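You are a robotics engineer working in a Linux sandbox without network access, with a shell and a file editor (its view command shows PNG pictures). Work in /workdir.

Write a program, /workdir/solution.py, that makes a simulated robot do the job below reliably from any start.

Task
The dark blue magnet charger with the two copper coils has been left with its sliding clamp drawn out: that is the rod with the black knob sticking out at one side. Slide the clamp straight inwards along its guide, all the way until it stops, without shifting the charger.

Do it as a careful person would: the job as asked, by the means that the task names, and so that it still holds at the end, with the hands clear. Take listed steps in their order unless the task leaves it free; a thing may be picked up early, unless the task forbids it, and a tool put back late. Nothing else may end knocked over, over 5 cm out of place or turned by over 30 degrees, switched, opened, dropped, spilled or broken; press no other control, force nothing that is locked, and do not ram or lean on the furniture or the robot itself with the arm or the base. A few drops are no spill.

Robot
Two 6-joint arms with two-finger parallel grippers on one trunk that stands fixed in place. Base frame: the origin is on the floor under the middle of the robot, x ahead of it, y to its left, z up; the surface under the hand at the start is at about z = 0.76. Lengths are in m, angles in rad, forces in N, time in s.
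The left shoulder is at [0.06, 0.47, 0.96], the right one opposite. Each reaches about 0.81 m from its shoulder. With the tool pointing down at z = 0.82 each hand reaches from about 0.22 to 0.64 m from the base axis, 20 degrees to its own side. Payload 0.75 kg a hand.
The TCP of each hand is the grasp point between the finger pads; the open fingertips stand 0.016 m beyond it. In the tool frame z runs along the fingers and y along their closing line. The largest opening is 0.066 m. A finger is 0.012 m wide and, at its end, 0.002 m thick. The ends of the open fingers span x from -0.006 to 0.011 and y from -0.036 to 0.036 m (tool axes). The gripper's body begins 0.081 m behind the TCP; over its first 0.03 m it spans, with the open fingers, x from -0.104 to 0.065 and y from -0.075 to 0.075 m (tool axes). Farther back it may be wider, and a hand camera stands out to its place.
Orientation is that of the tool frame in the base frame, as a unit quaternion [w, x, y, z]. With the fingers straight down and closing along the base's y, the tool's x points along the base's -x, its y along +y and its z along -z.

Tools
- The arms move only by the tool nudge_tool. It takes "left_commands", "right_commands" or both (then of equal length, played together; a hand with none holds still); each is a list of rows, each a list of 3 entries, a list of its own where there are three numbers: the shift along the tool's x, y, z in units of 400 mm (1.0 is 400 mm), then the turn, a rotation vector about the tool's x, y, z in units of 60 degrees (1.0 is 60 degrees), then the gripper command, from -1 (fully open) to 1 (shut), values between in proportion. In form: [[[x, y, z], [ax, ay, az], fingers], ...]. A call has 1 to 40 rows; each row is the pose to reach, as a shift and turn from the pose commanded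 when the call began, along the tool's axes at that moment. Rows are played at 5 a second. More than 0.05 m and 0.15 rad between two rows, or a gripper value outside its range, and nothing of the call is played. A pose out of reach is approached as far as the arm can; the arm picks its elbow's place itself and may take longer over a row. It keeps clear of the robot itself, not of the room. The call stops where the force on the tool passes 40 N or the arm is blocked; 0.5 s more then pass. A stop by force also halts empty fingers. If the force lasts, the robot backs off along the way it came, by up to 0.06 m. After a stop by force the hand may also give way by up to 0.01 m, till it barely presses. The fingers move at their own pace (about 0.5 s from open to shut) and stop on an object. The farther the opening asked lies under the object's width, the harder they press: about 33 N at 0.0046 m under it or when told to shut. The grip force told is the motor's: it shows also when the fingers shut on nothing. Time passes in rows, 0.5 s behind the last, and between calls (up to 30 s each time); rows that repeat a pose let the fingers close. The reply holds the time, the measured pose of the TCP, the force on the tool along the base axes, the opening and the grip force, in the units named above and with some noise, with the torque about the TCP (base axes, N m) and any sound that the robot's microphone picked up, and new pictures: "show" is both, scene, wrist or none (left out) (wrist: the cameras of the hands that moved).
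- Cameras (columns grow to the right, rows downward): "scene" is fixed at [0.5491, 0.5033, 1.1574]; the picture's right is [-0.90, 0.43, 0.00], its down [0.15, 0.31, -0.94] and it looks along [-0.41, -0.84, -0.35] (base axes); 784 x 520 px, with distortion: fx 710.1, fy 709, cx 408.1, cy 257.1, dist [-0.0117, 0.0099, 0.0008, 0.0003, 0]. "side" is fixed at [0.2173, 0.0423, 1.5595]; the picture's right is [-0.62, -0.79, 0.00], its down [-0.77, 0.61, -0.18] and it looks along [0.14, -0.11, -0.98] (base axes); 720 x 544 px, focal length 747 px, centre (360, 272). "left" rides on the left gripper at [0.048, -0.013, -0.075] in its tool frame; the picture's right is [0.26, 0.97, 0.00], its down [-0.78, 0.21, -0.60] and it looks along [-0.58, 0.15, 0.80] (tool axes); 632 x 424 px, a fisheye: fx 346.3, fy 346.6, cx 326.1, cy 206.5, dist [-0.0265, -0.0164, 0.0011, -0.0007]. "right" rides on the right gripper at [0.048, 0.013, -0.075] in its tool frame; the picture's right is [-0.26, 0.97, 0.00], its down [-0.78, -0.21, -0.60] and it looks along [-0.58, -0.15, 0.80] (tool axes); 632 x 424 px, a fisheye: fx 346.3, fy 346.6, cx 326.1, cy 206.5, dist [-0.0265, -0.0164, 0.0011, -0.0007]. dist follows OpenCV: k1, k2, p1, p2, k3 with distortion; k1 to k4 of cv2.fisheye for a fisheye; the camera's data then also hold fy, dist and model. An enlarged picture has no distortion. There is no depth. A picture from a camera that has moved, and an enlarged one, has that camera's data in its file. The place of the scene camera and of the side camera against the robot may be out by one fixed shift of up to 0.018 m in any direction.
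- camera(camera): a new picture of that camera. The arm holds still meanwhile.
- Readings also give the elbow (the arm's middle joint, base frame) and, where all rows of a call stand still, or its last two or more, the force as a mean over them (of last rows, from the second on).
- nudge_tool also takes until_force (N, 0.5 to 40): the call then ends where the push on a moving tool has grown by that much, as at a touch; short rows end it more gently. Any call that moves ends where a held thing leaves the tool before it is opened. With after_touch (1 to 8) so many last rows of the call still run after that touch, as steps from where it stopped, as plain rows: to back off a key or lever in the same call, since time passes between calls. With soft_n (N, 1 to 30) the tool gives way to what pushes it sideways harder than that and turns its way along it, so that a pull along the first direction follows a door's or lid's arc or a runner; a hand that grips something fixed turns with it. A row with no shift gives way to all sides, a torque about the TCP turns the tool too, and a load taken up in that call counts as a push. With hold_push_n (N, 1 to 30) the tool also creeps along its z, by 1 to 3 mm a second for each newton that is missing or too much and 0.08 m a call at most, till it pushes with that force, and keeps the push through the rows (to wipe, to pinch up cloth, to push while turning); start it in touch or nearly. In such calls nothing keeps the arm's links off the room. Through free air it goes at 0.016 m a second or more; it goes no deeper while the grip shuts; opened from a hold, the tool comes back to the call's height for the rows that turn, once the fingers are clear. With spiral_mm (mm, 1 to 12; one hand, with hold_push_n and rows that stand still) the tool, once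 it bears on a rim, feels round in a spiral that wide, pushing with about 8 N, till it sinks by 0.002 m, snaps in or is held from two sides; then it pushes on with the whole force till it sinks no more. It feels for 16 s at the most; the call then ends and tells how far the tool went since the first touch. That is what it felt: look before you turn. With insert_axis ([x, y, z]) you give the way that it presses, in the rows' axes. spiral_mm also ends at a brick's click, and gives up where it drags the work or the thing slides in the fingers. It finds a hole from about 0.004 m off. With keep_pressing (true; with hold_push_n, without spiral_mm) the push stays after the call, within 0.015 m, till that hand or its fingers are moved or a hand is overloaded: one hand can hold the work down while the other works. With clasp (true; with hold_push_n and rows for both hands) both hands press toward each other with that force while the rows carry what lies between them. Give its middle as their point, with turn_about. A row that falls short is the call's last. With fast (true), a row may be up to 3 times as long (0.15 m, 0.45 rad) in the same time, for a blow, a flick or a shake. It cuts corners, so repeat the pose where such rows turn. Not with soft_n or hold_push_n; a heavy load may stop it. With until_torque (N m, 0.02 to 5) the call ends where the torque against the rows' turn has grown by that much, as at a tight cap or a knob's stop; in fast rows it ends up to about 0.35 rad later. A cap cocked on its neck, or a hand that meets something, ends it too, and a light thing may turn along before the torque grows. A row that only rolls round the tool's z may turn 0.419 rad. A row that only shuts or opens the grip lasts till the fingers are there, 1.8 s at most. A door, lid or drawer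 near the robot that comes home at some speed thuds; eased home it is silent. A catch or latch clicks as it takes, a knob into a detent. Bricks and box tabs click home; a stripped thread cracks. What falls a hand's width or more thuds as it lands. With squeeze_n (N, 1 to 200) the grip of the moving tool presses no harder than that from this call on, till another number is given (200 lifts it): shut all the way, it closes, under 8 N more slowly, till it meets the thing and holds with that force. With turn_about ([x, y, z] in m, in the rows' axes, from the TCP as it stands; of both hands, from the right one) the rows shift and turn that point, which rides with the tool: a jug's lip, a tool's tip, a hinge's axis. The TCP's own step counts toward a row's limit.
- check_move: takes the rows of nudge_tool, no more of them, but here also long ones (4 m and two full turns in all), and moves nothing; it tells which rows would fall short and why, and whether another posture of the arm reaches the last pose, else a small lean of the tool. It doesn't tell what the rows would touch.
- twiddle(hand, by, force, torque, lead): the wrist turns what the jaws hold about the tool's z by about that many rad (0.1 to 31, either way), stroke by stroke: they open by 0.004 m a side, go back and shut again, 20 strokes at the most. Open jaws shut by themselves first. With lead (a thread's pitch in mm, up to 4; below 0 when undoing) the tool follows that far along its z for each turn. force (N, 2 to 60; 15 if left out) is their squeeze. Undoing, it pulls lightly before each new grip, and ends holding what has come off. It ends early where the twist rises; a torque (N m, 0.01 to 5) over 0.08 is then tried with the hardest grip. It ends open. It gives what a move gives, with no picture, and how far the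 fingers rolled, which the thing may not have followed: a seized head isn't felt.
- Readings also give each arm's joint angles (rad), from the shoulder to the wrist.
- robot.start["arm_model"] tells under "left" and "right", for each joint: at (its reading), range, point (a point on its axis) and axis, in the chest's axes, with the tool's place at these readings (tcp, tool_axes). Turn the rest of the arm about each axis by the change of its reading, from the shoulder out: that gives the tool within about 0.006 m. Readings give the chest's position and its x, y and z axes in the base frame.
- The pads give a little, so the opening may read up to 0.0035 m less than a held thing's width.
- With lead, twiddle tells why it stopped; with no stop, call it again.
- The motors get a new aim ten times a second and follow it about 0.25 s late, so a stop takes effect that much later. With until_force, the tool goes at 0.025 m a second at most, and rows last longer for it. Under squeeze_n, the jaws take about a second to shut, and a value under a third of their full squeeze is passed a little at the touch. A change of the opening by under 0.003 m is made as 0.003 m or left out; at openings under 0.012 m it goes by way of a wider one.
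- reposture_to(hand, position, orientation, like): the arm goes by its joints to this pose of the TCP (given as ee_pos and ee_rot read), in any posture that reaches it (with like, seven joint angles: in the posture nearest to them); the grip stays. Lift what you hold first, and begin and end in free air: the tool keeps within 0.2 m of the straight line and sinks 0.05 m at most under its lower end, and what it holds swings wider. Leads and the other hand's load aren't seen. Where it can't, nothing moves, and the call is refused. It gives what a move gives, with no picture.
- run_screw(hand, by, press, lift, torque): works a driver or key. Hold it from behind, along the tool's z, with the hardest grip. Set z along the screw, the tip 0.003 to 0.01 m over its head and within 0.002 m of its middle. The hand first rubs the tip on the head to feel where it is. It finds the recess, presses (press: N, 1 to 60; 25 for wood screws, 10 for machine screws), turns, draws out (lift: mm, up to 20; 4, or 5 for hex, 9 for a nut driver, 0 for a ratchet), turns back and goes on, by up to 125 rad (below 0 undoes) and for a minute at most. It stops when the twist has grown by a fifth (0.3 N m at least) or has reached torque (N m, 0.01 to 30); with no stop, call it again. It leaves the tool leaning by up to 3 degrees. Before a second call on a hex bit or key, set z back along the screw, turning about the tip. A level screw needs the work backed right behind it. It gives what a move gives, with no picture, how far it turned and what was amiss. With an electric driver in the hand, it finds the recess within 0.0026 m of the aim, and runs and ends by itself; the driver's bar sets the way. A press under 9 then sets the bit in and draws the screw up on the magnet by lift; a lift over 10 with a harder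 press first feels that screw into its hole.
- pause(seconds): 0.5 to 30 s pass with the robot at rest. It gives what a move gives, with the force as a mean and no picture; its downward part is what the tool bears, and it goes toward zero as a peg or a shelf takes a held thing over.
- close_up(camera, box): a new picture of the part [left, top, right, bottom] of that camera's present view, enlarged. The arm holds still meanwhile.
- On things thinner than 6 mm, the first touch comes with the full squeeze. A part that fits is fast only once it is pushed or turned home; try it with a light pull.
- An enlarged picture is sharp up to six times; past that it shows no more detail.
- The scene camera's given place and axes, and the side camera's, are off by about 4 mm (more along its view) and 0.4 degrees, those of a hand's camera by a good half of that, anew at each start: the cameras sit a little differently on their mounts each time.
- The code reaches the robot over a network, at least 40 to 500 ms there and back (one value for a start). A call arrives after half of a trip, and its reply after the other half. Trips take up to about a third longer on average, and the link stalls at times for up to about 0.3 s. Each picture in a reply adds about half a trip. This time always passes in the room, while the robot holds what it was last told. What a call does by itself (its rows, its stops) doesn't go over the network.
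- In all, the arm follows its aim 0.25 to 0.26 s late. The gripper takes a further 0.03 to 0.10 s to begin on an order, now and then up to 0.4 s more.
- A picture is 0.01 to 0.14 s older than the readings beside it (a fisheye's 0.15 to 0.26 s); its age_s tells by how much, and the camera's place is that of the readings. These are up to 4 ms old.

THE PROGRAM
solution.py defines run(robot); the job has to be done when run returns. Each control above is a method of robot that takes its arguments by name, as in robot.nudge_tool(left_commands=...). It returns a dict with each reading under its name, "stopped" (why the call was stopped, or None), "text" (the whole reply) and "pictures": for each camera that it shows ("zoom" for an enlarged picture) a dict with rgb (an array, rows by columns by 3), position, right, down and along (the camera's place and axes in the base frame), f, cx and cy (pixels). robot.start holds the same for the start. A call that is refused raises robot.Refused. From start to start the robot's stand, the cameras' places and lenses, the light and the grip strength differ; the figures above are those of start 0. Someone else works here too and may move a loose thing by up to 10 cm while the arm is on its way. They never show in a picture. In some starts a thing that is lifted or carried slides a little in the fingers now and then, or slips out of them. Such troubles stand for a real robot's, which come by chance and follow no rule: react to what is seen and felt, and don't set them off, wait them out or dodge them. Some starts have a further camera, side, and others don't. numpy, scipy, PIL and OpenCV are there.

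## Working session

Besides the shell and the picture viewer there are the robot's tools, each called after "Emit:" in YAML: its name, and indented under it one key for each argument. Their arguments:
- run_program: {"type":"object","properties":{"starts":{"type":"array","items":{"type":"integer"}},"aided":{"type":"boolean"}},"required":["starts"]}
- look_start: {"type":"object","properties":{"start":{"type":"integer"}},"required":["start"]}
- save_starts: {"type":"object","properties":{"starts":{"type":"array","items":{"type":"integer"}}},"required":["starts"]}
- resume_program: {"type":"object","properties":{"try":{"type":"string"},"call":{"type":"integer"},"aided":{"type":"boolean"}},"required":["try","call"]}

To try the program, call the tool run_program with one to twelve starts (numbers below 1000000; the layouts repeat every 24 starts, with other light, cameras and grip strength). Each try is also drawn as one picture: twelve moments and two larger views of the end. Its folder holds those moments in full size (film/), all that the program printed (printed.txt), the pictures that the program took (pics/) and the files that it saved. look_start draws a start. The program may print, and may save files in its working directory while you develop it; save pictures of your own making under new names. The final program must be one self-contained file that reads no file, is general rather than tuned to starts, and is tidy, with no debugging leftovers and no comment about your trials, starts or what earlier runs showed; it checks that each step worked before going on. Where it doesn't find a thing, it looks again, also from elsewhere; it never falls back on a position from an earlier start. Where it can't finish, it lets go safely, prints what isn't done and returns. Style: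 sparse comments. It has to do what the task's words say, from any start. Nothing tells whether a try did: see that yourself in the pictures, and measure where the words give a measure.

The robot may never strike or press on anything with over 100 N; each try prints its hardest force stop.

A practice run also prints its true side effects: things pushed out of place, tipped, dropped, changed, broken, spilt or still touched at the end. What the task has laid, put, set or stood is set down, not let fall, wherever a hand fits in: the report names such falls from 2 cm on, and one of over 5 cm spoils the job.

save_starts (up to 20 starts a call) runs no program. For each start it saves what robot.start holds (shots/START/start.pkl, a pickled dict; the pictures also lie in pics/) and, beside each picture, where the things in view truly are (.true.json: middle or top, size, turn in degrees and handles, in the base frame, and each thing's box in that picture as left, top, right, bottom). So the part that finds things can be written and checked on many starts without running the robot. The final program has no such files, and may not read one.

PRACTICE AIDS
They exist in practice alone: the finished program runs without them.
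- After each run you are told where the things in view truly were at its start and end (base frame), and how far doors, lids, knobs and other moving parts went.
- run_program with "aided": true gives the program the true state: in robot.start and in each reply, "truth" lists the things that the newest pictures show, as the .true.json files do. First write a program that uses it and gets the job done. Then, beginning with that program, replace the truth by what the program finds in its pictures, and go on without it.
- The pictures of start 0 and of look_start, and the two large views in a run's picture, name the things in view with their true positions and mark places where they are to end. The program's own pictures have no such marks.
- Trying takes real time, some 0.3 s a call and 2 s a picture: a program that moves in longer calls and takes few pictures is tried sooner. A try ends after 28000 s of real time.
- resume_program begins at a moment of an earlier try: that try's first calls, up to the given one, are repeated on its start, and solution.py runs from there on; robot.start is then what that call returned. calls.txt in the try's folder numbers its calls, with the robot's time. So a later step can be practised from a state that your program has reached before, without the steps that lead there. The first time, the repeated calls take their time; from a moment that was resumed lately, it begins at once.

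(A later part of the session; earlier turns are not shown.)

Emit:
run_program:
  starts: [120,121,122,123,124,125,126,127,128,129,130,131]

```text
start 120: the program ran to its end; ended at 45 s after 32 calls; force stops 0; side effects: none; picture: runs/013_start120/film.png
truly, at the start (base frame, m): magnet charger clamp middle [0.414, -0.001, 0.827], slid to 0.0 (shut 0.03, open 0.0); charge button middle [0.356, 0.028, 0.821], slid to -0.0 (shut 0.0, open 0.003); magnet charger switch middle [0.324, 0.102, 0.789], turned to 8.0 degrees (shut 8.0, open -8.0); magnet charger middle [0.39, 0.06, 0.799], turned -90.0 degrees; magnet charger cord middle [0.451, 0.173, 0.803]; parts brush middle [0.53, -0.21, 0.768], turned -82.0 degrees; magnet charger plug middle [0.477, 0.2, 0.781], turned -90.0 degrees; pliers middle [0.592, -0.2, 0.768], turned -96.0 degrees; scorched armature middle [0.549, 0.032, 0.768], turned -98.0 degrees; split tyre middle [0.555, 0.065, 0.767], turned -90.0 degrees; rear wheelset middle [0.588, -0.005, 0.769], turned -115.0 degrees; parts tray middle [0.575, 0.03, 0.767], turned -90.0 degrees; motor armature middle [0.596, 0.038, 0.768], turned -70.0 degrees; chipped motor magnet middle [0.593, 0.075, 0.768], turned -90.0 degrees; sponge middle [0.55, -0.39, 0.776]; parts box latch middle [0.545, 0.3, 0.782], turned to 13.0 degrees (shut 0.0, open 110.0)
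truly, at the end (base frame, m): magnet charger clamp middle [0.414, 0.029, 0.827], slid to 0.03 (shut 0.03, open 0.0); charge button middle [0.356, 0.028, 0.821], slid to -0.0 (shut 0.0, open 0.003); magnet charger middle [0.39, 0.06, 0.799], turned -90.0 degrees; magnet charger switch middle [0.324, 0.102, 0.789], turned to 8.0 degrees (shut 8.0, open -8.0); parts brush middle [0.53, -0.21, 0.768], turned -82.0 degrees; scorched armature middle [0.549, 0.032, 0.768], turned -98.0 degrees; rear wheelset middle [0.588, -0.005, 0.769], turned -115.0 degrees; split tyre middle [0.555, 0.065, 0.767], turned -90.0 degrees; magnet charger cord middle [0.451, 0.173, 0.803]; parts tray middle [0.575, 0.03, 0.767], turned -90.0 degrees; pliers middle [0.592, -0.2, 0.768], turned -96.0 degrees; motor armature middle [0.596, 0.038, 0.768], turned -70.0 degrees; chipped motor magnet middle [0.593, 0.075, 0.768], turned -90.0 degrees; magnet charger plug middle [0.477, 0.2, 0.781], turned -90.0 degrees; armature tester button middle [0.712, -0.08, 0.787], slid to -0.0 (shut 0.0, open 0.003); parts box latch middle [0.545, 0.3, 0.782], turned to 13.0 degrees (shut 0.0, open 110.0)
truly, parts that move: magnet charger clamp slides from 30 (shut) to 0 (open) mm: 0 at the start, 0 to 30 on the way, 30 at the end; charge button slides from 0 (shut) to 3 (open) mm: -0 at the start, -0 to -0 on the way, -0 at the end; magnet charger switch turns from 8 (shut) to -8 (open) degrees: 8 at the start, 8 to 8 on the way, 8 at the end; parts box latch turns from 0 (shut) to 110 (open) degrees: 13 at the start, 13 to 13 on the way, 13 at the end; parts box lid turns from 0 (shut) to 172 (open) degrees: 6.8 at the start, 6.8 to 6.8 on the way, 6.8 at the end; armature tester button slides from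 0 (shut) to 3 (open) mm: -0 at the start, -0 to -0 on the way, -0 at the end; gauss meter button slides from 0 (shut) to 3 (open) mm: -0 at the start, -0 to -0 on the way, -0 at the end
Done: the clamp is in at its stop, the charger has stayed and the hands are clear.

start 121: the program ran to its end; ended at 48 s after 32 calls; force stops 0; side effects: none; picture: runs/013_start121/film.png
truly, at the start (base frame, m): magnet charger clamp middle [0.414, 0.099, 0.827], slid to 0.0 (shut 0.03, open 0.0); magnet charger cord middle [0.451, 0.273, 0.803]; magnet charger plug middle [0.477, 0.3, 0.781], turned -90.0 degrees; magnet charger switch middle [0.324, 0.202, 0.789], turned to 8.0 degrees (shut 8.0, open -8.0); parts box latch middle [0.545, 0.4, 0.782], turned to 13.0 degrees (shut 0.0, open 110.0); magnet charger middle [0.39, 0.16, 0.799], turned -90.0 degrees; charge button middle [0.356, 0.128, 0.821], slid to -0.0 (shut 0.0, open 0.003); motor armature middle [0.566, 0.355, 0.774], turned -152.0 degrees; motor armature middle [0.56, 0.353, 0.765], turned -165.0 degrees; motor armature middle [0.564, 0.345, 0.765], turned 165.0 degrees; parts box lid middle [0.581, 0.398, 0.786], turned to 6.8 degrees (shut 0.0, open 172.0); brush holder middle [0.588, 0.345, 0.769], turned -90.0 degrees; gear guard middle [0.588, 0.355, 0.767], turned -90.0 degrees; slot car chassis middle [0.586, 0.385, 0.771], turned -90.0 degrees; motor bulkhead middle [0.566, 0.42, 0.766], turned -6.0 degrees; motor end bell middle [0.567, 0.431, 0.773], turned -87.0 degrees
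truly, at the end (base frame, m): magnet charger clamp middle [0.414, 0.129, 0.827], slid to 0.03 (shut 0.03, open 0.0); charge button middle [0.356, 0.128, 0.821], slid to -0.0 (shut 0.0, open 0.003); magnet charger middle [0.39, 0.16, 0.799], turned -90.0 degrees; magnet charger switch middle [0.324, 0.202, 0.789], turned to 8.0 degrees (shut 8.0, open -8.0); magnet charger cord middle [0.451, 0.273, 0.803]; scorched armature middle [0.549, 0.132, 0.768], turned -98.0 degrees; split tyre middle [0.555, 0.165, 0.767], turned -90.0 degrees; rear wheelset middle [0.588, 0.095, 0.769], turned -115.0 degrees; parts tray middle [0.575, 0.13, 0.767], turned -90.0 degrees; parts brush middle [0.53, -0.11, 0.768], turned -82.0 degrees; motor armature middle [0.596, 0.138, 0.768], turned -70.0 degrees; magnet charger plug middle [0.477, 0.3, 0.781], turned -90.0 degrees; chipped motor magnet middle [0.593, 0.175, 0.768], turned -90.0 degrees; pliers middle [0.592, -0.1, 0.768], turned -96.0 degrees; armature tester button middle [0.712, 0.02, 0.787], slid to -0.0 (shut 0.0, open 0.003); motor armature middle [0.564, 0.345, 0.765], turned 165.0 degrees
truly, parts that move: magnet charger clamp slides from 30 (shut) to 0 (open) mm: 0 at the start, 0 to 30 on the way, 30 at the end; magnet charger switch turns from 8 (shut) to -8 (open) degrees: 8 at the start, 8 to 8 on the way, 8 at the end; parts box latch turns from 0 (shut) to 110 (open) degrees: 13 at the start, 13 to 13 on the way, 13 at the end; charge button slides from 0 (shut) to 3 (open) mm: -0 at the start, -0 to -0 on the way, -0 at the end; parts box lid turns from 0 (shut) to 172 (open) degrees: 6.8 at the start, 6.8 to 6.8 on the way, 6.8 at the end; armature tester button slides from 0 (shut) to 3 (open) mm: -0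 at the start, -0 to -0 on the way, -0 at the end; gauss meter button slides from 0 (shut) to 3 (open) mm: -0 at the start, -0 to -0 on the way, -0 at the end
Done: the clamp is in at its stop, the charger has stayed and the hands are clear.

start 122: the program ran to its end; ended at 47 s after 34 calls; force stops 0; side effects: none; picture: runs/013_start122/film.png
truly, at the start (base frame, m): magnet charger clamp middle [0.414, 0.049, 0.827], slid to 0.0 (shut 0.03, open 0.0); magnet charger cord middle [0.451, 0.223, 0.803]; charge button middle [0.356, 0.078, 0.821], slid to -0.0 (shut 0.0, open 0.003); magnet charger middle [0.39, 0.11, 0.799], turned -90.0 degrees; magnet charger plug middle [0.477, 0.25, 0.781], turned -90.0 degrees; magnet charger switch middle [0.324, 0.152, 0.789], turned to 8.0 degrees (shut 8.0, open -8.0); split tyre middle [0.555, 0.115, 0.767], turned -90.0 degrees; scorched armature middle [0.549, 0.082, 0.768], turned -98.0 degrees; motor armature middle [0.566, 0.305, 0.774], turned -152.0 degrees; motor armature middle [0.564, 0.295, 0.765], turned 165.0 degrees; parts box latch middle [0.545, 0.35, 0.782], turned to 13.0 degrees (shut 0.0, open 110.0); chipped motor magnet middle [0.593, 0.125, 0.768], turned -90.0 degrees; brush holder middle [0.588, 0.295, 0.769], turned -90.0 degrees; parts tray middle [0.575, 0.08, 0.767], turned -90.0 degrees; parts box lid middle [0.581, 0.348, 0.786], turned to 6.8 degrees (shut 0.0, open 172.0); motor armature middle [0.596, 0.088, 0.768], turned -70.0 degrees
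truly, at the end (base frame, m): magnet charger clamp middle [0.414, 0.079, 0.827], slid to 0.03 (shut 0.03, open 0.0); charge button middle [0.356, 0.078, 0.821], slid to -0.0 (shut 0.0, open 0.003); magnet charger middle [0.39, 0.11, 0.799], turned -90.0 degrees; magnet charger switch middle [0.324, 0.152, 0.789], turned to 8.0 degrees (shut 8.0, open -8.0); parts brush middle [0.53, -0.16, 0.768], turned -82.0 degrees; scorched armature middle [0.549, 0.082, 0.768], turned -98.0 degrees; rear wheelset middle [0.588, 0.045, 0.769], turned -115.0 degrees; split tyre middle [0.555, 0.115, 0.767], turned -90.0 degrees; magnet charger cord middle [0.451, 0.223, 0.803]; parts tray middle [0.575, 0.08, 0.767], turned -90.0 degrees; pliers middle [0.592, -0.15, 0.768], turned -96.0 degrees; motor armature middle [0.596, 0.088, 0.768], turned -70.0 degrees; chipped motor magnet middle [0.593, 0.125, 0.768], turned -90.0 degrees; magnet charger plug middle [0.477, 0.25, 0.781], turned -90.0 degrees; armature tester button middle [0.712, -0.03, 0.787], slid to -0.0 (shut 0.0, open 0.003); parts box latch middle [0.545, 0.35, 0.782], turned to 13.0 degrees (shut 0.0, open 110.0)
truly, parts that move: magnet charger clamp slides from 30 (shut) to 0 (open) mm: 0 at the start, 0 to 30 on the way, 30 at the end; charge button slides from 0 (shut) to 3 (open) mm: -0 at the start, -0 to -0 on the way, -0 at the end; magnet charger switch turns from 8 (shut) to -8 (open) degrees: 8 at the start, 8 to 8 on the way, 8 at the end; parts box latch turns from 0 (shut) to 110 (open) degrees: 13 at the start, 13 to 13 on the way, 13 at the end; parts box lid turns from 0 (shut) to 172 (open) degrees: 6.8 at the start, 6.8 to 6.8 on the way, 6.8 at the end; armature tester button slides from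 0 (shut) to 3 (open) mm: -0 at the start, -0 to -0 on the way, -0 at the end; gauss meter button slides from 0 (shut) to 3 (open) mm: -0 at the start, -0 to -0 on the way, -0 at the end
Done: the clamp is in at its stop, the charger has stayed and the hands are clear.

start 123: the program ran to its end; ended at 44 s after 32 calls; force stops 0; side effects: none; picture: runs/013_start123/film.png
truly, at the start (base frame, m): magnet charger clamp middle [0.414, -0.001, 0.827], slid to 0.0 (shut 0.03, open 0.0); charge button middle [0.356, 0.028, 0.821], slid to -0.0 (shut 0.0, open 0.003); magnet charger switch middle [0.324, 0.102, 0.789], turned to 8.0 degrees (shut 8.0, open -8.0); magnet charger middle [0.39, 0.06, 0.799], turned -90.0 degrees; magnet charger cord middle [0.451, 0.173, 0.803]; parts brush middle [0.53, -0.21, 0.768], turned -82.0 degrees; magnet charger plug middle [0.477, 0.2, 0.781], turned -90.0 degrees; pliers middle [0.592, -0.2, 0.768], turned -96.0 degrees; scorched armature middle [0.549, 0.032, 0.768], turned -98.0 degrees; rear wheelset middle [0.588, -0.005, 0.769], turned -115.0 degrees; split tyre middle [0.555, 0.065, 0.767], turned -90.0 degrees; parts tray middle [0.575, 0.03, 0.767], turned -90.0 degrees; motor armature middle [0.596, 0.038, 0.768], turned -70.0 degrees; chipped motor magnet middle [0.593, 0.075, 0.768], turned -90.0 degrees; sponge middle [0.55, -0.39, 0.776]; parts box latch middle [0.545, 0.3, 0.782], turned to 13.0 degrees (shut 0.0, open 110.0)
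truly, at the end (base frame, m): magnet charger clamp middle [0.414, 0.029, 0.827], slid to 0.03 (shut 0.03, open 0.0); charge button middle [0.356, 0.028, 0.821], slid to -0.0 (shut 0.0, open 0.003); magnet charger middle [0.39, 0.06, 0.799], turned -90.0 degrees; magnet charger switch middle [0.324, 0.102, 0.789], turned to 8.0 degrees (shut 8.0, open -8.0); parts brush middle [0.53, -0.21, 0.768], turned -82.0 degrees; scorched armature middle [0.549, 0.032, 0.768], turned -98.0 degrees; rear wheelset middle [0.588, -0.005, 0.769], turned -115.0 degrees; split tyre middle [0.555, 0.065, 0.767], turned -90.0 degrees; parts tray middle [0.575, 0.03, 0.767], turned -90.0 degrees; pliers middle [0.592, -0.2, 0.768], turned -96.0 degrees; magnet charger cord middle [0.451, 0.173, 0.803]; motor armature middle [0.596, 0.038, 0.768], turned -70.0 degrees; chipped motor magnet middle [0.593, 0.075, 0.768], turned -90.0 degrees; magnet charger plug middle [0.477, 0.2, 0.781], turned -90.0 degrees; parts box latch middle [0.545, 0.3, 0.782], turned to 13.0 degrees (shut 0.0, open 110.0); gauss meter button middle [0.712, 0.063, 0.787], slid to -0.0 (shut 0.0, open 0.003)
truly, parts that move: magnet charger clamp slides from 30 (shut) to 0 (open) mm: 0 at the start, 0 to 30 on the way, 30 at the end; charge button slides from 0 (shut) to 3 (open) mm: -0 at the start, -0 to -0 on the way, -0 at the end; magnet charger switch turns from 8 (shut) to -8 (open) degrees: 8 at the start, 8 to 8 on the way, 8 at the end; parts box latch turns from 0 (shut) to 110 (open) degrees: 13 at the start, 13 to 13 on the way, 13 at the end; armature tester button slides from 0 (shut) to 3 (open) mm: -0 at the start, -0 to -0 on the way, -0 at the end; gauss meter button slides from 0 (shut)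 to 3 (open) mm: -0 at the start, -0 to -0 on the way, -0 at the end
Done: the clamp is in at its stop, the charger has stayed and the hands are clear.

start 124: the program ran to its end; ended at 53 s after 30 calls; force stops 0; side effects: none; picture: runs/013_start124/film.png
truly, at the start (base frame, m): magnet charger clamp middle [0.414, 0.099, 0.827], slid to 0.0 (shut 0.03, open 0.0); magnet charger cord middle [0.451, 0.273, 0.803]; magnet charger plug middle [0.477, 0.3, 0.781], turned -90.0 degrees; charge button middle [0.356, 0.128, 0.821], slid to -0.0 (shut 0.0, open 0.003); parts brush middle [0.53, -0.11, 0.768], turned -82.0 degrees; magnet charger switch middle [0.324, 0.202, 0.789], turned to 8.0 degrees (shut 8.0, open -8.0); magnet charger middle [0.39, 0.16, 0.799], turned -90.0 degrees; parts box latch middle [0.545, 0.4, 0.782], turned to 13.0 degrees (shut 0.0, open 110.0); pliers middle [0.592, -0.1, 0.768], turned -96.0 degrees; motor armature middle [0.566, 0.355, 0.774], turned -152.0 degrees; motor magnet middle [0.562, 0.378, 0.772], turned 174.0 degrees; box divider middle [0.564, 0.363, 0.771], turned -90.0 degrees; motor magnet middle [0.566, 0.37, 0.772], turned -96.0 degrees; motor magnet middle [0.556, 0.368, 0.765], turned -143.0 degrees; parts box lid middle [0.581, 0.398, 0.786], turned to 6.8 degrees (shut 0.0, open 172.0); motor magnet middle [0.57, 0.369, 0.772], turned 84.0 degrees
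truly, at the end (base frame, m): magnet charger clamp middle [0.414, 0.129, 0.827], slid to 0.03 (shut 0.03, open 0.0); charge button middle [0.356, 0.128, 0.821], slid to -0.0 (shut 0.0, open 0.003); magnet charger middle [0.39, 0.16, 0.799], turned -90.0 degrees; magnet charger switch middle [0.324, 0.202, 0.789], turned to 8.0 degrees (shut 8.0, open -8.0); magnet charger cord middle [0.451, 0.273, 0.803]; scorched armature middle [0.549, 0.132, 0.768], turned -98.0 degrees; split tyre middle [0.555, 0.165, 0.767], turned -90.0 degrees; parts tray middle [0.575, 0.13, 0.767], turned -90.0 degrees; rear wheelset middle [0.588, 0.095, 0.769], turned -115.0 degrees; parts brush middle [0.53, -0.11, 0.768], turned -82.0 degrees; magnet charger plug middle [0.477, 0.3, 0.781], turned -90.0 degrees; motor armature middle [0.596, 0.138, 0.768], turned -70.0 degrees; chipped motor magnet middle [0.593, 0.175, 0.768], turned -90.0 degrees; pliers middle [0.592, -0.1, 0.768], turned -96.0 degrees; armature tester button middle [0.712, 0.02, 0.787], slid to -0.0 (shut 0.0, open 0.003); motor armature middle [0.564, 0.345, 0.765], turned 165.0 degrees
truly, parts that move: magnet charger clamp slides from 30 (shut) to 0 (open) mm: 0 at the start, 0 to 30 on the way, 30 at the end; charge button slides from 0 (shut) to 3 (open) mm: -0 at the start, -0 to -0 on the way, -0 at the end; magnet charger switch turns from 8 (shut) to -8 (open) degrees: 8 at the start, 8 to 8 on the way, 8 at the end; parts box latch turns from 0 (shut) to 110 (open) degrees: 13 at the start, 13 to 13 on the way, 13 at the end; parts box lid turns from 0 (shut) to 172 (open) degrees: 6.8 at the start, 6.8 to 6.8 on the way, 6.8 at the end; armature tester button slides from 0 (shut) to 3 (open) mm: -0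 at the start, -0 to -0 on the way, -0 at the end
Done: the clamp is in at its stop, the charger has stayed and the hands are clear.

start 125: the program ran to its end; ended at 47 s after 32 calls; force stops 0; side effects: none; picture: runs/013_start125/film.png
truly, at the start (base frame, m): magnet charger clamp middle [0.414, 0.049, 0.827], slid to 0.0 (shut 0.03, open 0.0); charge button middle [0.356, 0.078, 0.821], slid to -0.0 (shut 0.0, open 0.003); magnet charger cord middle [0.45, 0.224, 0.803]; magnet charger switch middle [0.324, 0.152, 0.789], turned to 8.0 degrees (shut 8.0, open -8.0); magnet charger middle [0.39, 0.11, 0.799], turned -90.0 degrees; magnet charger plug middle [0.477, 0.25, 0.781], turned -90.0 degrees; parts brush middle [0.53, -0.16, 0.768], turned -82.0 degrees; split tyre middle [0.555, 0.115, 0.767], turned -90.0 degrees; scorched armature middle [0.549, 0.082, 0.768], turned -98.0 degrees; parts box latch middle [0.545, 0.35, 0.782], turned to 13.0 degrees (shut 0.0, open 110.0); motor armature middle [0.566, 0.305, 0.774], turned -152.0 degrees; motor armature middle [0.564, 0.295, 0.765], turned 165.0 degrees; pliers middle [0.592, -0.15, 0.768], turned -96.0 degrees; motor armature middle [0.56, 0.303, 0.765], turned -165.0 degrees; box divider middle [0.564, 0.313, 0.771], turned -90.0 degrees; motor magnet middle [0.556, 0.318, 0.765], turned -143.0 degrees
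truly, at the end (base frame, m): magnet charger clamp middle [0.414, 0.079, 0.827], slid to 0.03 (shut 0.03, open 0.0); charge button middle [0.356, 0.078, 0.821], slid to -0.0 (shut 0.0, open 0.003); magnet charger middle [0.39, 0.11, 0.799], turned -90.0 degrees; magnet charger switch middle [0.324, 0.152, 0.789], turned to 8.0 degrees (shut 8.0, open -8.0); parts brush middle [0.53, -0.16, 0.768], turned -82.0 degrees; scorched armature middle [0.549, 0.082, 0.768], turned -98.0 degrees; pliers middle [0.592, -0.15, 0.768], turned -96.0 degrees; rear wheelset middle [0.588, 0.045, 0.769], turned -115.0 degrees; parts tray middle [0.575, 0.08, 0.767], turned -90.0 degrees; split tyre middle [0.555, 0.115, 0.767], turned -90.0 degrees; magnet charger cord middle [0.45, 0.224, 0.803]; motor armature middle [0.596, 0.088, 0.768], turned -70.0 degrees; chipped motor magnet middle [0.593, 0.125, 0.768], turned -90.0 degrees; magnet charger plug middle [0.477, 0.25, 0.781], turned -90.0 degrees; sponge middle [0.55, -0.34, 0.776]; armature tester button middle [0.712, -0.03, 0.787], slid to -0.0 (shut 0.0, open 0.003)
truly, parts that move: magnet charger clamp slides from 30 (shut) to 0 (open) mm: 0 at the start, 0 to 30 on the way, 30 at the end; charge button slides from 0 (shut) to 3 (open) mm: -0 at the start, -0 to -0 on the way, -0 at the end; magnet charger switch turns from 8 (shut) to -8 (open) degrees: 8 at the start, 8 to 8 on the way, 8 at the end; parts box latch turns from 0 (shut) to 110 (open) degrees: 13 at the start, 13 to 13 on the way, 13 at the end; armature tester button slides from 0 (shut) to 3 (open) mm: -0 at the start, -0 to -0 on the way, -0 at the end; gauss meter button slides from 0 (shut) to 3 (open) mm: -0 at the start, -0 to -0 on the way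, -0 at the end
Done: the clamp is in at its stop, the charger has stayed and the hands are clear.

start 126: the program ran to its end; ended at 45 s after 32 calls; force stops 0; side effects: none; picture: runs/013_start126/film.png
truly, at the start (base frame, m): magnet charger clamp middle [0.414, -0.001, 0.827], slid to 0.0 (shut 0.03, open 0.0); charge button middle [0.356, 0.028, 0.821], slid to -0.0 (shut 0.0, open 0.003); magnet charger switch middle [0.324, 0.102, 0.789], turned to 8.0 degrees (shut 8.0, open -8.0); magnet charger middle [0.39, 0.06, 0.799], turned -90.0 degrees; magnet charger cord middle [0.451, 0.173, 0.803]; magnet charger plug middle [0.477, 0.2, 0.781], turned -90.0 degrees; parts brush middle [0.53, -0.21, 0.768], turned -82.0 degrees; pliers middle [0.592, -0.2, 0.768], turned -96.0 degrees; split tyre middle [0.555, 0.065, 0.767], turned -90.0 degrees; scorched armature middle [0.549, 0.032, 0.768], turned -98.0 degrees; parts tray middle [0.575, 0.03, 0.767], turned -90.0 degrees; chipped motor magnet middle [0.593, 0.075, 0.768], turned -90.0 degrees; sponge middle [0.55, -0.39, 0.776]; rear wheelset middle [0.588, -0.005, 0.769], turned -115.0 degrees; motor armature middle [0.596, 0.038, 0.768], turned -70.0 degrees; parts box latch middle [0.545, 0.3, 0.782], turned to 13.0 degrees (shut 0.0, open 110.0)
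truly, at the end (base frame, m): magnet charger clamp middle [0.414, 0.029, 0.827], slid to 0.03 (shut 0.03, open 0.0); charge button middle [0.356, 0.028, 0.821], slid to -0.0 (shut 0.0, open 0.003); magnet charger middle [0.39, 0.06, 0.799], turned -90.0 degrees; magnet charger switch middle [0.324, 0.102, 0.789], turned to 8.0 degrees (shut 8.0, open -8.0); parts brush middle [0.53, -0.21, 0.768], turned -82.0 degrees; scorched armature middle [0.549, 0.032, 0.768], turned -98.0 degrees; rear wheelset middle [0.588, -0.005, 0.769], turned -115.0 degrees; magnet charger cord middle [0.451, 0.173, 0.803]; split tyre middle [0.555, 0.065, 0.767], turned -90.0 degrees; parts tray middle [0.575, 0.03, 0.767], turned -90.0 degrees; pliers middle [0.592, -0.2, 0.768], turned -96.0 degrees; motor armature middle [0.596, 0.038, 0.768], turned -70.0 degrees; chipped motor magnet middle [0.593, 0.075, 0.768], turned -90.0 degrees; magnet charger plug middle [0.477, 0.2, 0.781], turned -90.0 degrees; parts box latch middle [0.545, 0.3, 0.782], turned to 13.0 degrees (shut 0.0, open 110.0); sponge middle [0.55, -0.39, 0.776]
truly, parts that move: magnet charger clamp slides from 30 (shut) to 0 (open) mm: 0 at the start, 0 to 30 on the way, 30 at the end; charge button slides from 0 (shut) to 3 (open) mm: -0 at the start, -0 to -0 on the way, -0 at the end; magnet charger switch turns from 8 (shut) to -8 (open) degrees: 8 at the start, 8 to 8 on the way, 8 at the end; parts box latch turns from 0 (shut) to 110 (open) degrees: 13 at the start, 13 to 13 on the way, 13 at the end; armature tester button slides from 0 (shut) to 3 (open) mm: -0 at the start, -0 to -0 on the way, -0 at the end; gauss meter button slides from 0 (shut) to 3 (open) mm: -0 at the start, -0 to -0 on the way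, -0 at the end
Done: the clamp is in at its stop, the charger has stayed and the hands are clear.

start 127: the program ran to its end; ended at 54 s after 32 calls; force stops 0; side effects: none; picture: runs/013_start127/film.png
truly, at the start (base frame, m): magnet charger clamp middle [0.414, 0.099, 0.827], slid to 0.0 (shut 0.03, open 0.0); magnet charger cord middle [0.451, 0.273, 0.803]; charge button middle [0.356, 0.128, 0.821], slid to -0.0 (shut 0.0, open 0.003); magnet charger switch middle [0.324, 0.202, 0.789], turned to 8.0 degrees (shut 8.0, open -8.0); magnet charger middle [0.39, 0.16, 0.799], turned -90.0 degrees; magnet charger plug middle [0.477, 0.3, 0.781], turned -90.0 degrees; parts brush middle [0.53, -0.11, 0.768], turned -82.0 degrees; parts box latch middle [0.545, 0.4, 0.782], turned to 13.0 degrees (shut 0.0, open 110.0); scorched armature middle [0.549, 0.132, 0.768], turned -98.0 degrees; brush holder middle [0.588, 0.345, 0.769], turned -90.0 degrees; parts box lid middle [0.581, 0.398, 0.786], turned to 6.8 degrees (shut 0.0, open 172.0); pliers middle [0.592, -0.1, 0.768], turned -96.0 degrees; body clip middle [0.602, 0.351, 0.769], turned -90.0 degrees; parts tray middle [0.575, 0.13, 0.767], turned -90.0 degrees; slot car chassis middle [0.586, 0.385, 0.771], turned -90.0 degrees; motor armature middle [0.596, 0.138, 0.768], turned -70.0 degrees
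truly, at the end (base frame, m): magnet charger clamp middle [0.414, 0.129, 0.827], slid to 0.03 (shut 0.03, open 0.0); charge button middle [0.356, 0.128, 0.821], slid to -0.0 (shut 0.0, open 0.003); magnet charger middle [0.39, 0.16, 0.799], turned -90.0 degrees; magnet charger switch middle [0.324, 0.202, 0.789], turned to 8.0 degrees (shut 8.0, open -8.0); magnet charger cord middle [0.451, 0.273, 0.803]; scorched armature middle [0.549, 0.132, 0.768], turned -98.0 degrees; split tyre middle [0.555, 0.165, 0.767], turned -90.0 degrees; rear wheelset middle [0.588, 0.095, 0.769], turned -115.0 degrees; parts tray middle [0.575, 0.13, 0.767], turned -90.0 degrees; parts brush middle [0.53, -0.11, 0.768], turned -82.0 degrees; motor armature middle [0.596, 0.138, 0.768], turned -70.0 degrees; magnet charger plug middle [0.477, 0.3, 0.781], turned -90.0 degrees; chipped motor magnet middle [0.593, 0.175, 0.768], turned -90.0 degrees; pliers middle [0.592, -0.1, 0.768], turned -96.0 degrees; armature tester button middle [0.712, 0.02, 0.787], slid to -0.0 (shut 0.0, open 0.003); motor armature middle [0.564, 0.345, 0.765], turned 165.0 degrees
truly, parts that move: magnet charger clamp slides from 30 (shut) to 0 (open) mm: 0 at the start, 0 to 30 on the way, 30 at the end; charge button slides from 0 (shut) to 3 (open) mm: -0 at the start, -0 to -0 on the way, -0 at the end; magnet charger switch turns from 8 (shut) to -8 (open) degrees: 8 at the start, 8 to 8 on the way, 8 at the end; parts box latch turns from 0 (shut) to 110 (open) degrees: 13 at the start, 13 to 13 on the way, 13 at the end; parts box lid turns from 0 (shut) to 172 (open) degrees: 6.8 at the start, 6.8 to 6.8 on the way, 6.8 at the end; armature tester button slides from 0 (shut) to 3 (open) mm: -0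 at the start, -0 to -0 on the way, -0 at the end; gauss meter button slides from 0 (shut) to 3 (open) mm: -0 at the start, -0 to -0 on the way, -0 at the end
Done: the clamp is in at its stop, the charger has stayed and the hands are clear.

start 128: the program ran to its end; ended at 50 s after 32 calls; force stops 0; side effects: none; picture: runs/013_start128/film.png
truly, at the start (base frame, m): magnet charger clamp middle [0.414, 0.049, 0.827], slid to 0.0 (shut 0.03, open 0.0); magnet charger cord middle [0.451, 0.223, 0.803]; charge button middle [0.356, 0.078, 0.821], slid to -0.0 (shut 0.0, open 0.003); parts brush middle [0.53, -0.16, 0.768], turned -82.0 degrees; magnet charger switch middle [0.324, 0.152, 0.789], turned to 8.0 degrees (shut 8.0, open -8.0); magnet charger middle [0.39, 0.11, 0.799], turned -90.0 degrees; magnet charger plug middle [0.477, 0.25, 0.781], turned -90.0 degrees; pliers middle [0.592, -0.15, 0.768], turned -96.0 degrees; rear wheelset middle [0.588, 0.045, 0.769], turned -115.0 degrees; scorched armature middle [0.549, 0.082, 0.768], turned -98.0 degrees; sponge middle [0.55, -0.34, 0.776]; split tyre middle [0.555, 0.115, 0.767], turned -90.0 degrees; parts tray middle [0.575, 0.08, 0.767], turned -90.0 degrees; parts box latch middle [0.545, 0.35, 0.782], turned to 13.0 degrees (shut 0.0, open 110.0); motor armature middle [0.566, 0.305, 0.774], turned -152.0 degrees; motor armature middle [0.564, 0.295, 0.765], turned 165.0 degrees
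truly, at the end (base frame, m): magnet charger clamp middle [0.414, 0.079, 0.827], slid to 0.03 (shut 0.03, open 0.0); charge button middle [0.356, 0.078, 0.821], slid to -0.0 (shut 0.0, open 0.003); magnet charger middle [0.39, 0.11, 0.799], turned -90.0 degrees; parts brush middle [0.53, -0.16, 0.768], turned -82.0 degrees; magnet charger switch middle [0.324, 0.152, 0.789], turned to 8.0 degrees (shut 8.0, open -8.0); scorched armature middle [0.549, 0.082, 0.768], turned -98.0 degrees; pliers middle [0.592, -0.15, 0.768], turned -96.0 degrees; rear wheelset middle [0.588, 0.045, 0.769], turned -115.0 degrees; parts tray middle [0.575, 0.08, 0.767], turned -90.0 degrees; split tyre middle [0.555, 0.115, 0.767], turned -90.0 degrees; motor armature middle [0.596, 0.088, 0.768], turned -70.0 degrees; magnet charger cord middle [0.451, 0.223, 0.803]; chipped motor magnet middle [0.593, 0.125, 0.768], turned -90.0 degrees; magnet charger plug middle [0.477, 0.25, 0.781], turned -90.0 degrees; sponge middle [0.55, -0.34, 0.776]; armature tester button middle [0.712, -0.03, 0.787], slid to -0.0 (shut 0.0, open 0.003)
truly, parts that move: magnet charger clamp slides from 30 (shut) to 0 (open) mm: 0 at the start, 0 to 30 on the way, 30 at the end; charge button slides from 0 (shut) to 3 (open) mm: -0 at the start, -0 to -0 on the way, -0 at the end; magnet charger switch turns from 8 (shut) to -8 (open) degrees: 8 at the start, 8 to 8 on the way, 8 at the end; parts box latch turns from 0 (shut) to 110 (open) degrees: 13 at the start, 13 to 13 on the way, 13 at the end; armature tester button slides from 0 (shut) to 3 (open) mm: -0 at the start, -0 to -0 on the way, -0 at the end; gauss meter button slides from 0 (shut) to 3 (open) mm: -0 at the start, -0 to -0 on the way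, -0 at the end
Done: the clamp is in at its stop, the charger has stayed and the hands are clear.

start 129: the program ran to its end; ended at 46 s after 34 calls; force stops 0; side effects: none; picture: runs/013_start129/film.png
truly, at the start (base frame, m): magnet charger clamp middle [0.414, -0.001, 0.827], slid to 0.0 (shut 0.03, open 0.0); charge button middle [0.356, 0.028, 0.821], slid to -0.0 (shut 0.0, open 0.003); magnet charger switch middle [0.324, 0.102, 0.789], turned to 8.0 degrees (shut 8.0, open -8.0); magnet charger middle [0.39, 0.06, 0.799], turned -90.0 degrees; parts brush middle [0.53, -0.21, 0.768], turned -82.0 degrees; magnet charger cord middle [0.451, 0.173, 0.803]; magnet charger plug middle [0.477, 0.2, 0.781], turned -90.0 degrees; pliers middle [0.592, -0.2, 0.768], turned -96.0 degrees; sponge middle [0.55, -0.39, 0.776]; split tyre middle [0.555, 0.065, 0.767], turned -90.0 degrees; scorched armature middle [0.549, 0.032, 0.768], turned -98.0 degrees; rear wheelset middle [0.588, -0.005, 0.769], turned -115.0 degrees; parts tray middle [0.575, 0.03, 0.767], turned -90.0 degrees; chipped motor magnet middle [0.593, 0.075, 0.768], turned -90.0 degrees; motor armature middle [0.596, 0.038, 0.768], turned -70.0 degrees; motor armature middle [0.566, 0.255, 0.774], turned -152.0 degrees
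truly, at the end (base frame, m): magnet charger clamp middle [0.414, 0.029, 0.827], slid to 0.03 (shut 0.03, open 0.0); charge button middle [0.356, 0.028, 0.821], slid to -0.0 (shut 0.0, open 0.003); magnet charger middle [0.39, 0.06, 0.799], turned -90.0 degrees; magnet charger switch middle [0.324, 0.102, 0.789], turned to 8.0 degrees (shut 8.0, open -8.0); parts brush middle [0.53, -0.21, 0.768], turned -82.0 degrees; scorched armature middle [0.549, 0.032, 0.768], turned -98.0 degrees; rear wheelset middle [0.588, -0.005, 0.769], turned -115.0 degrees; magnet charger cord middle [0.451, 0.173, 0.803]; split tyre middle [0.555, 0.065, 0.767], turned -90.0 degrees; parts tray middle [0.575, 0.03, 0.767], turned -90.0 degrees; pliers middle [0.592, -0.2, 0.768], turned -96.0 degrees; motor armature middle [0.596, 0.038, 0.768], turned -70.0 degrees; chipped motor magnet middle [0.593, 0.075, 0.768], turned -90.0 degrees; magnet charger plug middle [0.477, 0.2, 0.781], turned -90.0 degrees; parts box latch middle [0.545, 0.3, 0.782], turned to 13.0 degrees (shut 0.0, open 110.0); sponge middle [0.55, -0.39, 0.776]
truly, parts that move: magnet charger clamp slides from 30 (shut) to 0 (open) mm: 0 at the start, 0 to 30 on the way, 30 at the end; charge button slides from 0 (shut) to 3 (open) mm: -0 at the start, -0 to -0 on the way, -0 at the end; magnet charger switch turns from 8 (shut) to -8 (open) degrees: 8 at the start, 8 to 8 on the way, 8 at the end; parts box latch turns from 0 (shut) to 110 (open) degrees: 13 at the start, 13 to 13 on the way, 13 at the end; armature tester button slides from 0 (shut) to 3 (open) mm: -0 at the start, -0 to -0 on the way, -0 at the end; gauss meter button slides from 0 (shut) to 3 (open) mm: -0 at the start, -0 to -0 on the way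, -0 at the end
Done: the clamp is in at its stop, the charger has stayed and the hands are clear.

start 130: the program ran to its end; ended at 50 s after 32 calls; force stops 0; side effects: none; picture: runs/013_start130/film.png
truly, at the start (base frame, m): magnet charger clamp middle [0.414, 0.099, 0.827], slid to 0.0 (shut 0.03, open 0.0); magnet charger cord middle [0.451, 0.273, 0.803]; charge button middle [0.356, 0.128, 0.821], slid to -0.0 (shut 0.0, open 0.003); magnet charger switch middle [0.324, 0.202, 0.789], turned to 8.0 degrees (shut 8.0, open -8.0); magnet charger plug middle [0.477, 0.3, 0.781], turned -90.0 degrees; magnet charger middle [0.39, 0.16, 0.799], turned -90.0 degrees; parts box latch middle [0.545, 0.4, 0.782], turned to 13.0 degrees (shut 0.0, open 110.0); motor armature middle [0.566, 0.355, 0.774], turned -152.0 degrees; box divider middle [0.564, 0.363, 0.771], turned -90.0 degrees; motor armature middle [0.56, 0.353, 0.765], turned -165.0 degrees; motor magnet middle [0.566, 0.37, 0.772], turned -96.0 degrees; motor magnet middle [0.562, 0.378, 0.772], turned 174.0 degrees; motor magnet middle [0.554, 0.377, 0.765], turned -106.0 degrees; motor magnet middle [0.563, 0.382, 0.772], turned -6.0 degrees; split tyre middle [0.555, 0.165, 0.767], turned -90.0 degrees; parts box lid middle [0.581, 0.398, 0.786], turned to 6.8 degrees (shut 0.0, open 172.0)
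truly, at the end (base frame, m): magnet charger clamp middle [0.414, 0.129, 0.827], slid to 0.03 (shut 0.03, open 0.0); charge button middle [0.356, 0.128, 0.821], slid to -0.0 (shut 0.0, open 0.003); magnet charger middle [0.39, 0.16, 0.799], turned -90.0 degrees; magnet charger switch middle [0.324, 0.202, 0.789], turned to 8.0 degrees (shut 8.0, open -8.0); magnet charger cord middle [0.451, 0.273, 0.803]; scorched armature middle [0.549, 0.132, 0.768], turned -98.0 degrees; split tyre middle [0.555, 0.165, 0.767], turned -90.0 degrees; rear wheelset middle [0.588, 0.095, 0.769], turned -115.0 degrees; parts tray middle [0.575, 0.13, 0.767], turned -90.0 degrees; parts brush middle [0.53, -0.11, 0.768], turned -82.0 degrees; motor armature middle [0.596, 0.138, 0.768], turned -70.0 degrees; magnet charger plug middle [0.477, 0.3, 0.781], turned -90.0 degrees; chipped motor magnet middle [0.593, 0.175, 0.768], turned -90.0 degrees; pliers middle [0.592, -0.1, 0.768], turned -96.0 degrees; armature tester button middle [0.712, 0.02, 0.787], slid to -0.0 (shut 0.0, open 0.003); motor armature middle [0.564, 0.345, 0.765], turned 165.0 degrees
truly, parts that move: magnet charger clamp slides from 30 (shut) to 0 (open) mm: 0 at the start, 0 to 30 on the way, 30 at the end; charge button slides from 0 (shut) to 3 (open) mm: -0 at the start, -0 to -0 on the way, -0 at the end; magnet charger switch turns from 8 (shut) to -8 (open) degrees: 8 at the start, 8 to 8 on the way, 8 at the end; parts box latch turns from 0 (shut) to 110 (open) degrees: 13 at the start, 13 to 13 on the way, 13 at the end; parts box lid turns from 0 (shut) to 172 (open) degrees: 6.8 at the start, 6.8 to 6.8 on the way, 6.8 at the end; armature tester button slides from 0 (shut) to 3 (open) mm: -0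 at the start, -0 to -0 on the way, -0 at the end; gauss meter button slides from 0 (shut) to 3 (open) mm: -0 at the start, -0 to -0 on the way, -0 at the end
Done: the clamp is in at its stop, the charger has stayed and the hands are clear.

start 131: the program ran to its end; ended at 48 s after 34 calls; force stops 0; side effects: none; picture: runs/013_start131/film.png
truly, at the start (base frame, m): magnet charger clamp middle [0.414, 0.049, 0.827], slid to 0.0 (shut 0.03, open 0.0); charge button middle [0.356, 0.078, 0.821], slid to -0.0 (shut 0.0, open 0.003); magnet charger cord middle [0.451, 0.223, 0.803]; magnet charger switch middle [0.324, 0.152, 0.789], turned to 8.0 degrees (shut 8.0, open -8.0); magnet charger middle [0.39, 0.11, 0.799], turned -90.0 degrees; magnet charger plug middle [0.477, 0.25, 0.781], turned -90.0 degrees; split tyre middle [0.555, 0.115, 0.767], turned -90.0 degrees; scorched armature middle [0.549, 0.082, 0.768], turned -98.0 degrees; parts box latch middle [0.545, 0.35, 0.782], turned to 13.0 degrees (shut 0.0, open 110.0); motor armature middle [0.566, 0.305, 0.774], turned -152.0 degrees; box divider middle [0.564, 0.313, 0.771], turned -90.0 degrees; motor armature middle [0.564, 0.295, 0.765], turned 165.0 degrees; motor armature middle [0.56, 0.303, 0.765], turned -165.0 degrees; motor magnet middle [0.556, 0.318, 0.765], turned -143.0 degrees; motor magnet middle [0.566, 0.32, 0.772], turned -96.0 degrees; motor magnet middle [0.562, 0.328, 0.772], turned 174.0 degrees
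truly, at the end (base frame, m): magnet charger clamp middle [0.414, 0.079, 0.827], slid to 0.03 (shut 0.03, open 0.0); charge button middle [0.356, 0.078, 0.821], slid to -0.0 (shut 0.0, open 0.003); magnet charger middle [0.39, 0.11, 0.799], turned -90.0 degrees; magnet charger switch middle [0.324, 0.152, 0.789], turned to 8.0 degrees (shut 8.0, open -8.0); parts brush middle [0.53, -0.16, 0.768], turned -82.0 degrees; scorched armature middle [0.549, 0.082, 0.768], turned -98.0 degrees; rear wheelset middle [0.588, 0.045, 0.769], turned -115.0 degrees; split tyre middle [0.555, 0.115, 0.767], turned -90.0 degrees; magnet charger cord middle [0.451, 0.223, 0.803]; parts tray middle [0.575, 0.08, 0.767], turned -90.0 degrees; pliers middle [0.592, -0.15, 0.768], turned -96.0 degrees; motor armature middle [0.596, 0.088, 0.768], turned -70.0 degrees; chipped motor magnet middle [0.593, 0.125, 0.768], turned -90.0 degrees; magnet charger plug middle [0.477, 0.25, 0.781], turned -90.0 degrees; parts box latch middle [0.545, 0.35, 0.782], turned to 13.0 degrees (shut 0.0, open 110.0); sponge middle [0.55, -0.34, 0.776]
truly, parts that move: magnet charger clamp slides from 30 (shut) to 0 (open) mm: 0 at the start, 0 to 30 on the way, 30 at the end; charge button slides from 0 (shut) to 3 (open) mm: -0 at the start, -0 to -0 on the way, -0 at the end; magnet charger switch turns from 8 (shut) to -8 (open) degrees: 8 at the start, 8 to 8 on the way, 8 at the end; parts box latch turns from 0 (shut) to 110 (open) degrees: 13 at the start, 13 to 13 on the way, 13 at the end; parts box lid turns from 0 (shut) to 172 (open) degrees: 6.8 at the start, 6.8 to 6.8 on the way, 6.8 at the end; armature tester button slides from 0 (shut) to 3 (open) mm: -0 at the start, -0 to -0 on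 the way, -0 at the end; gauss meter button slides from 0 (shut) to 3 (open) mm: -0 at the start, -0 to -0 on the way, -0 at the end
Done: the clamp is in at its stop, the charger has stayed and the hands are clear.
```

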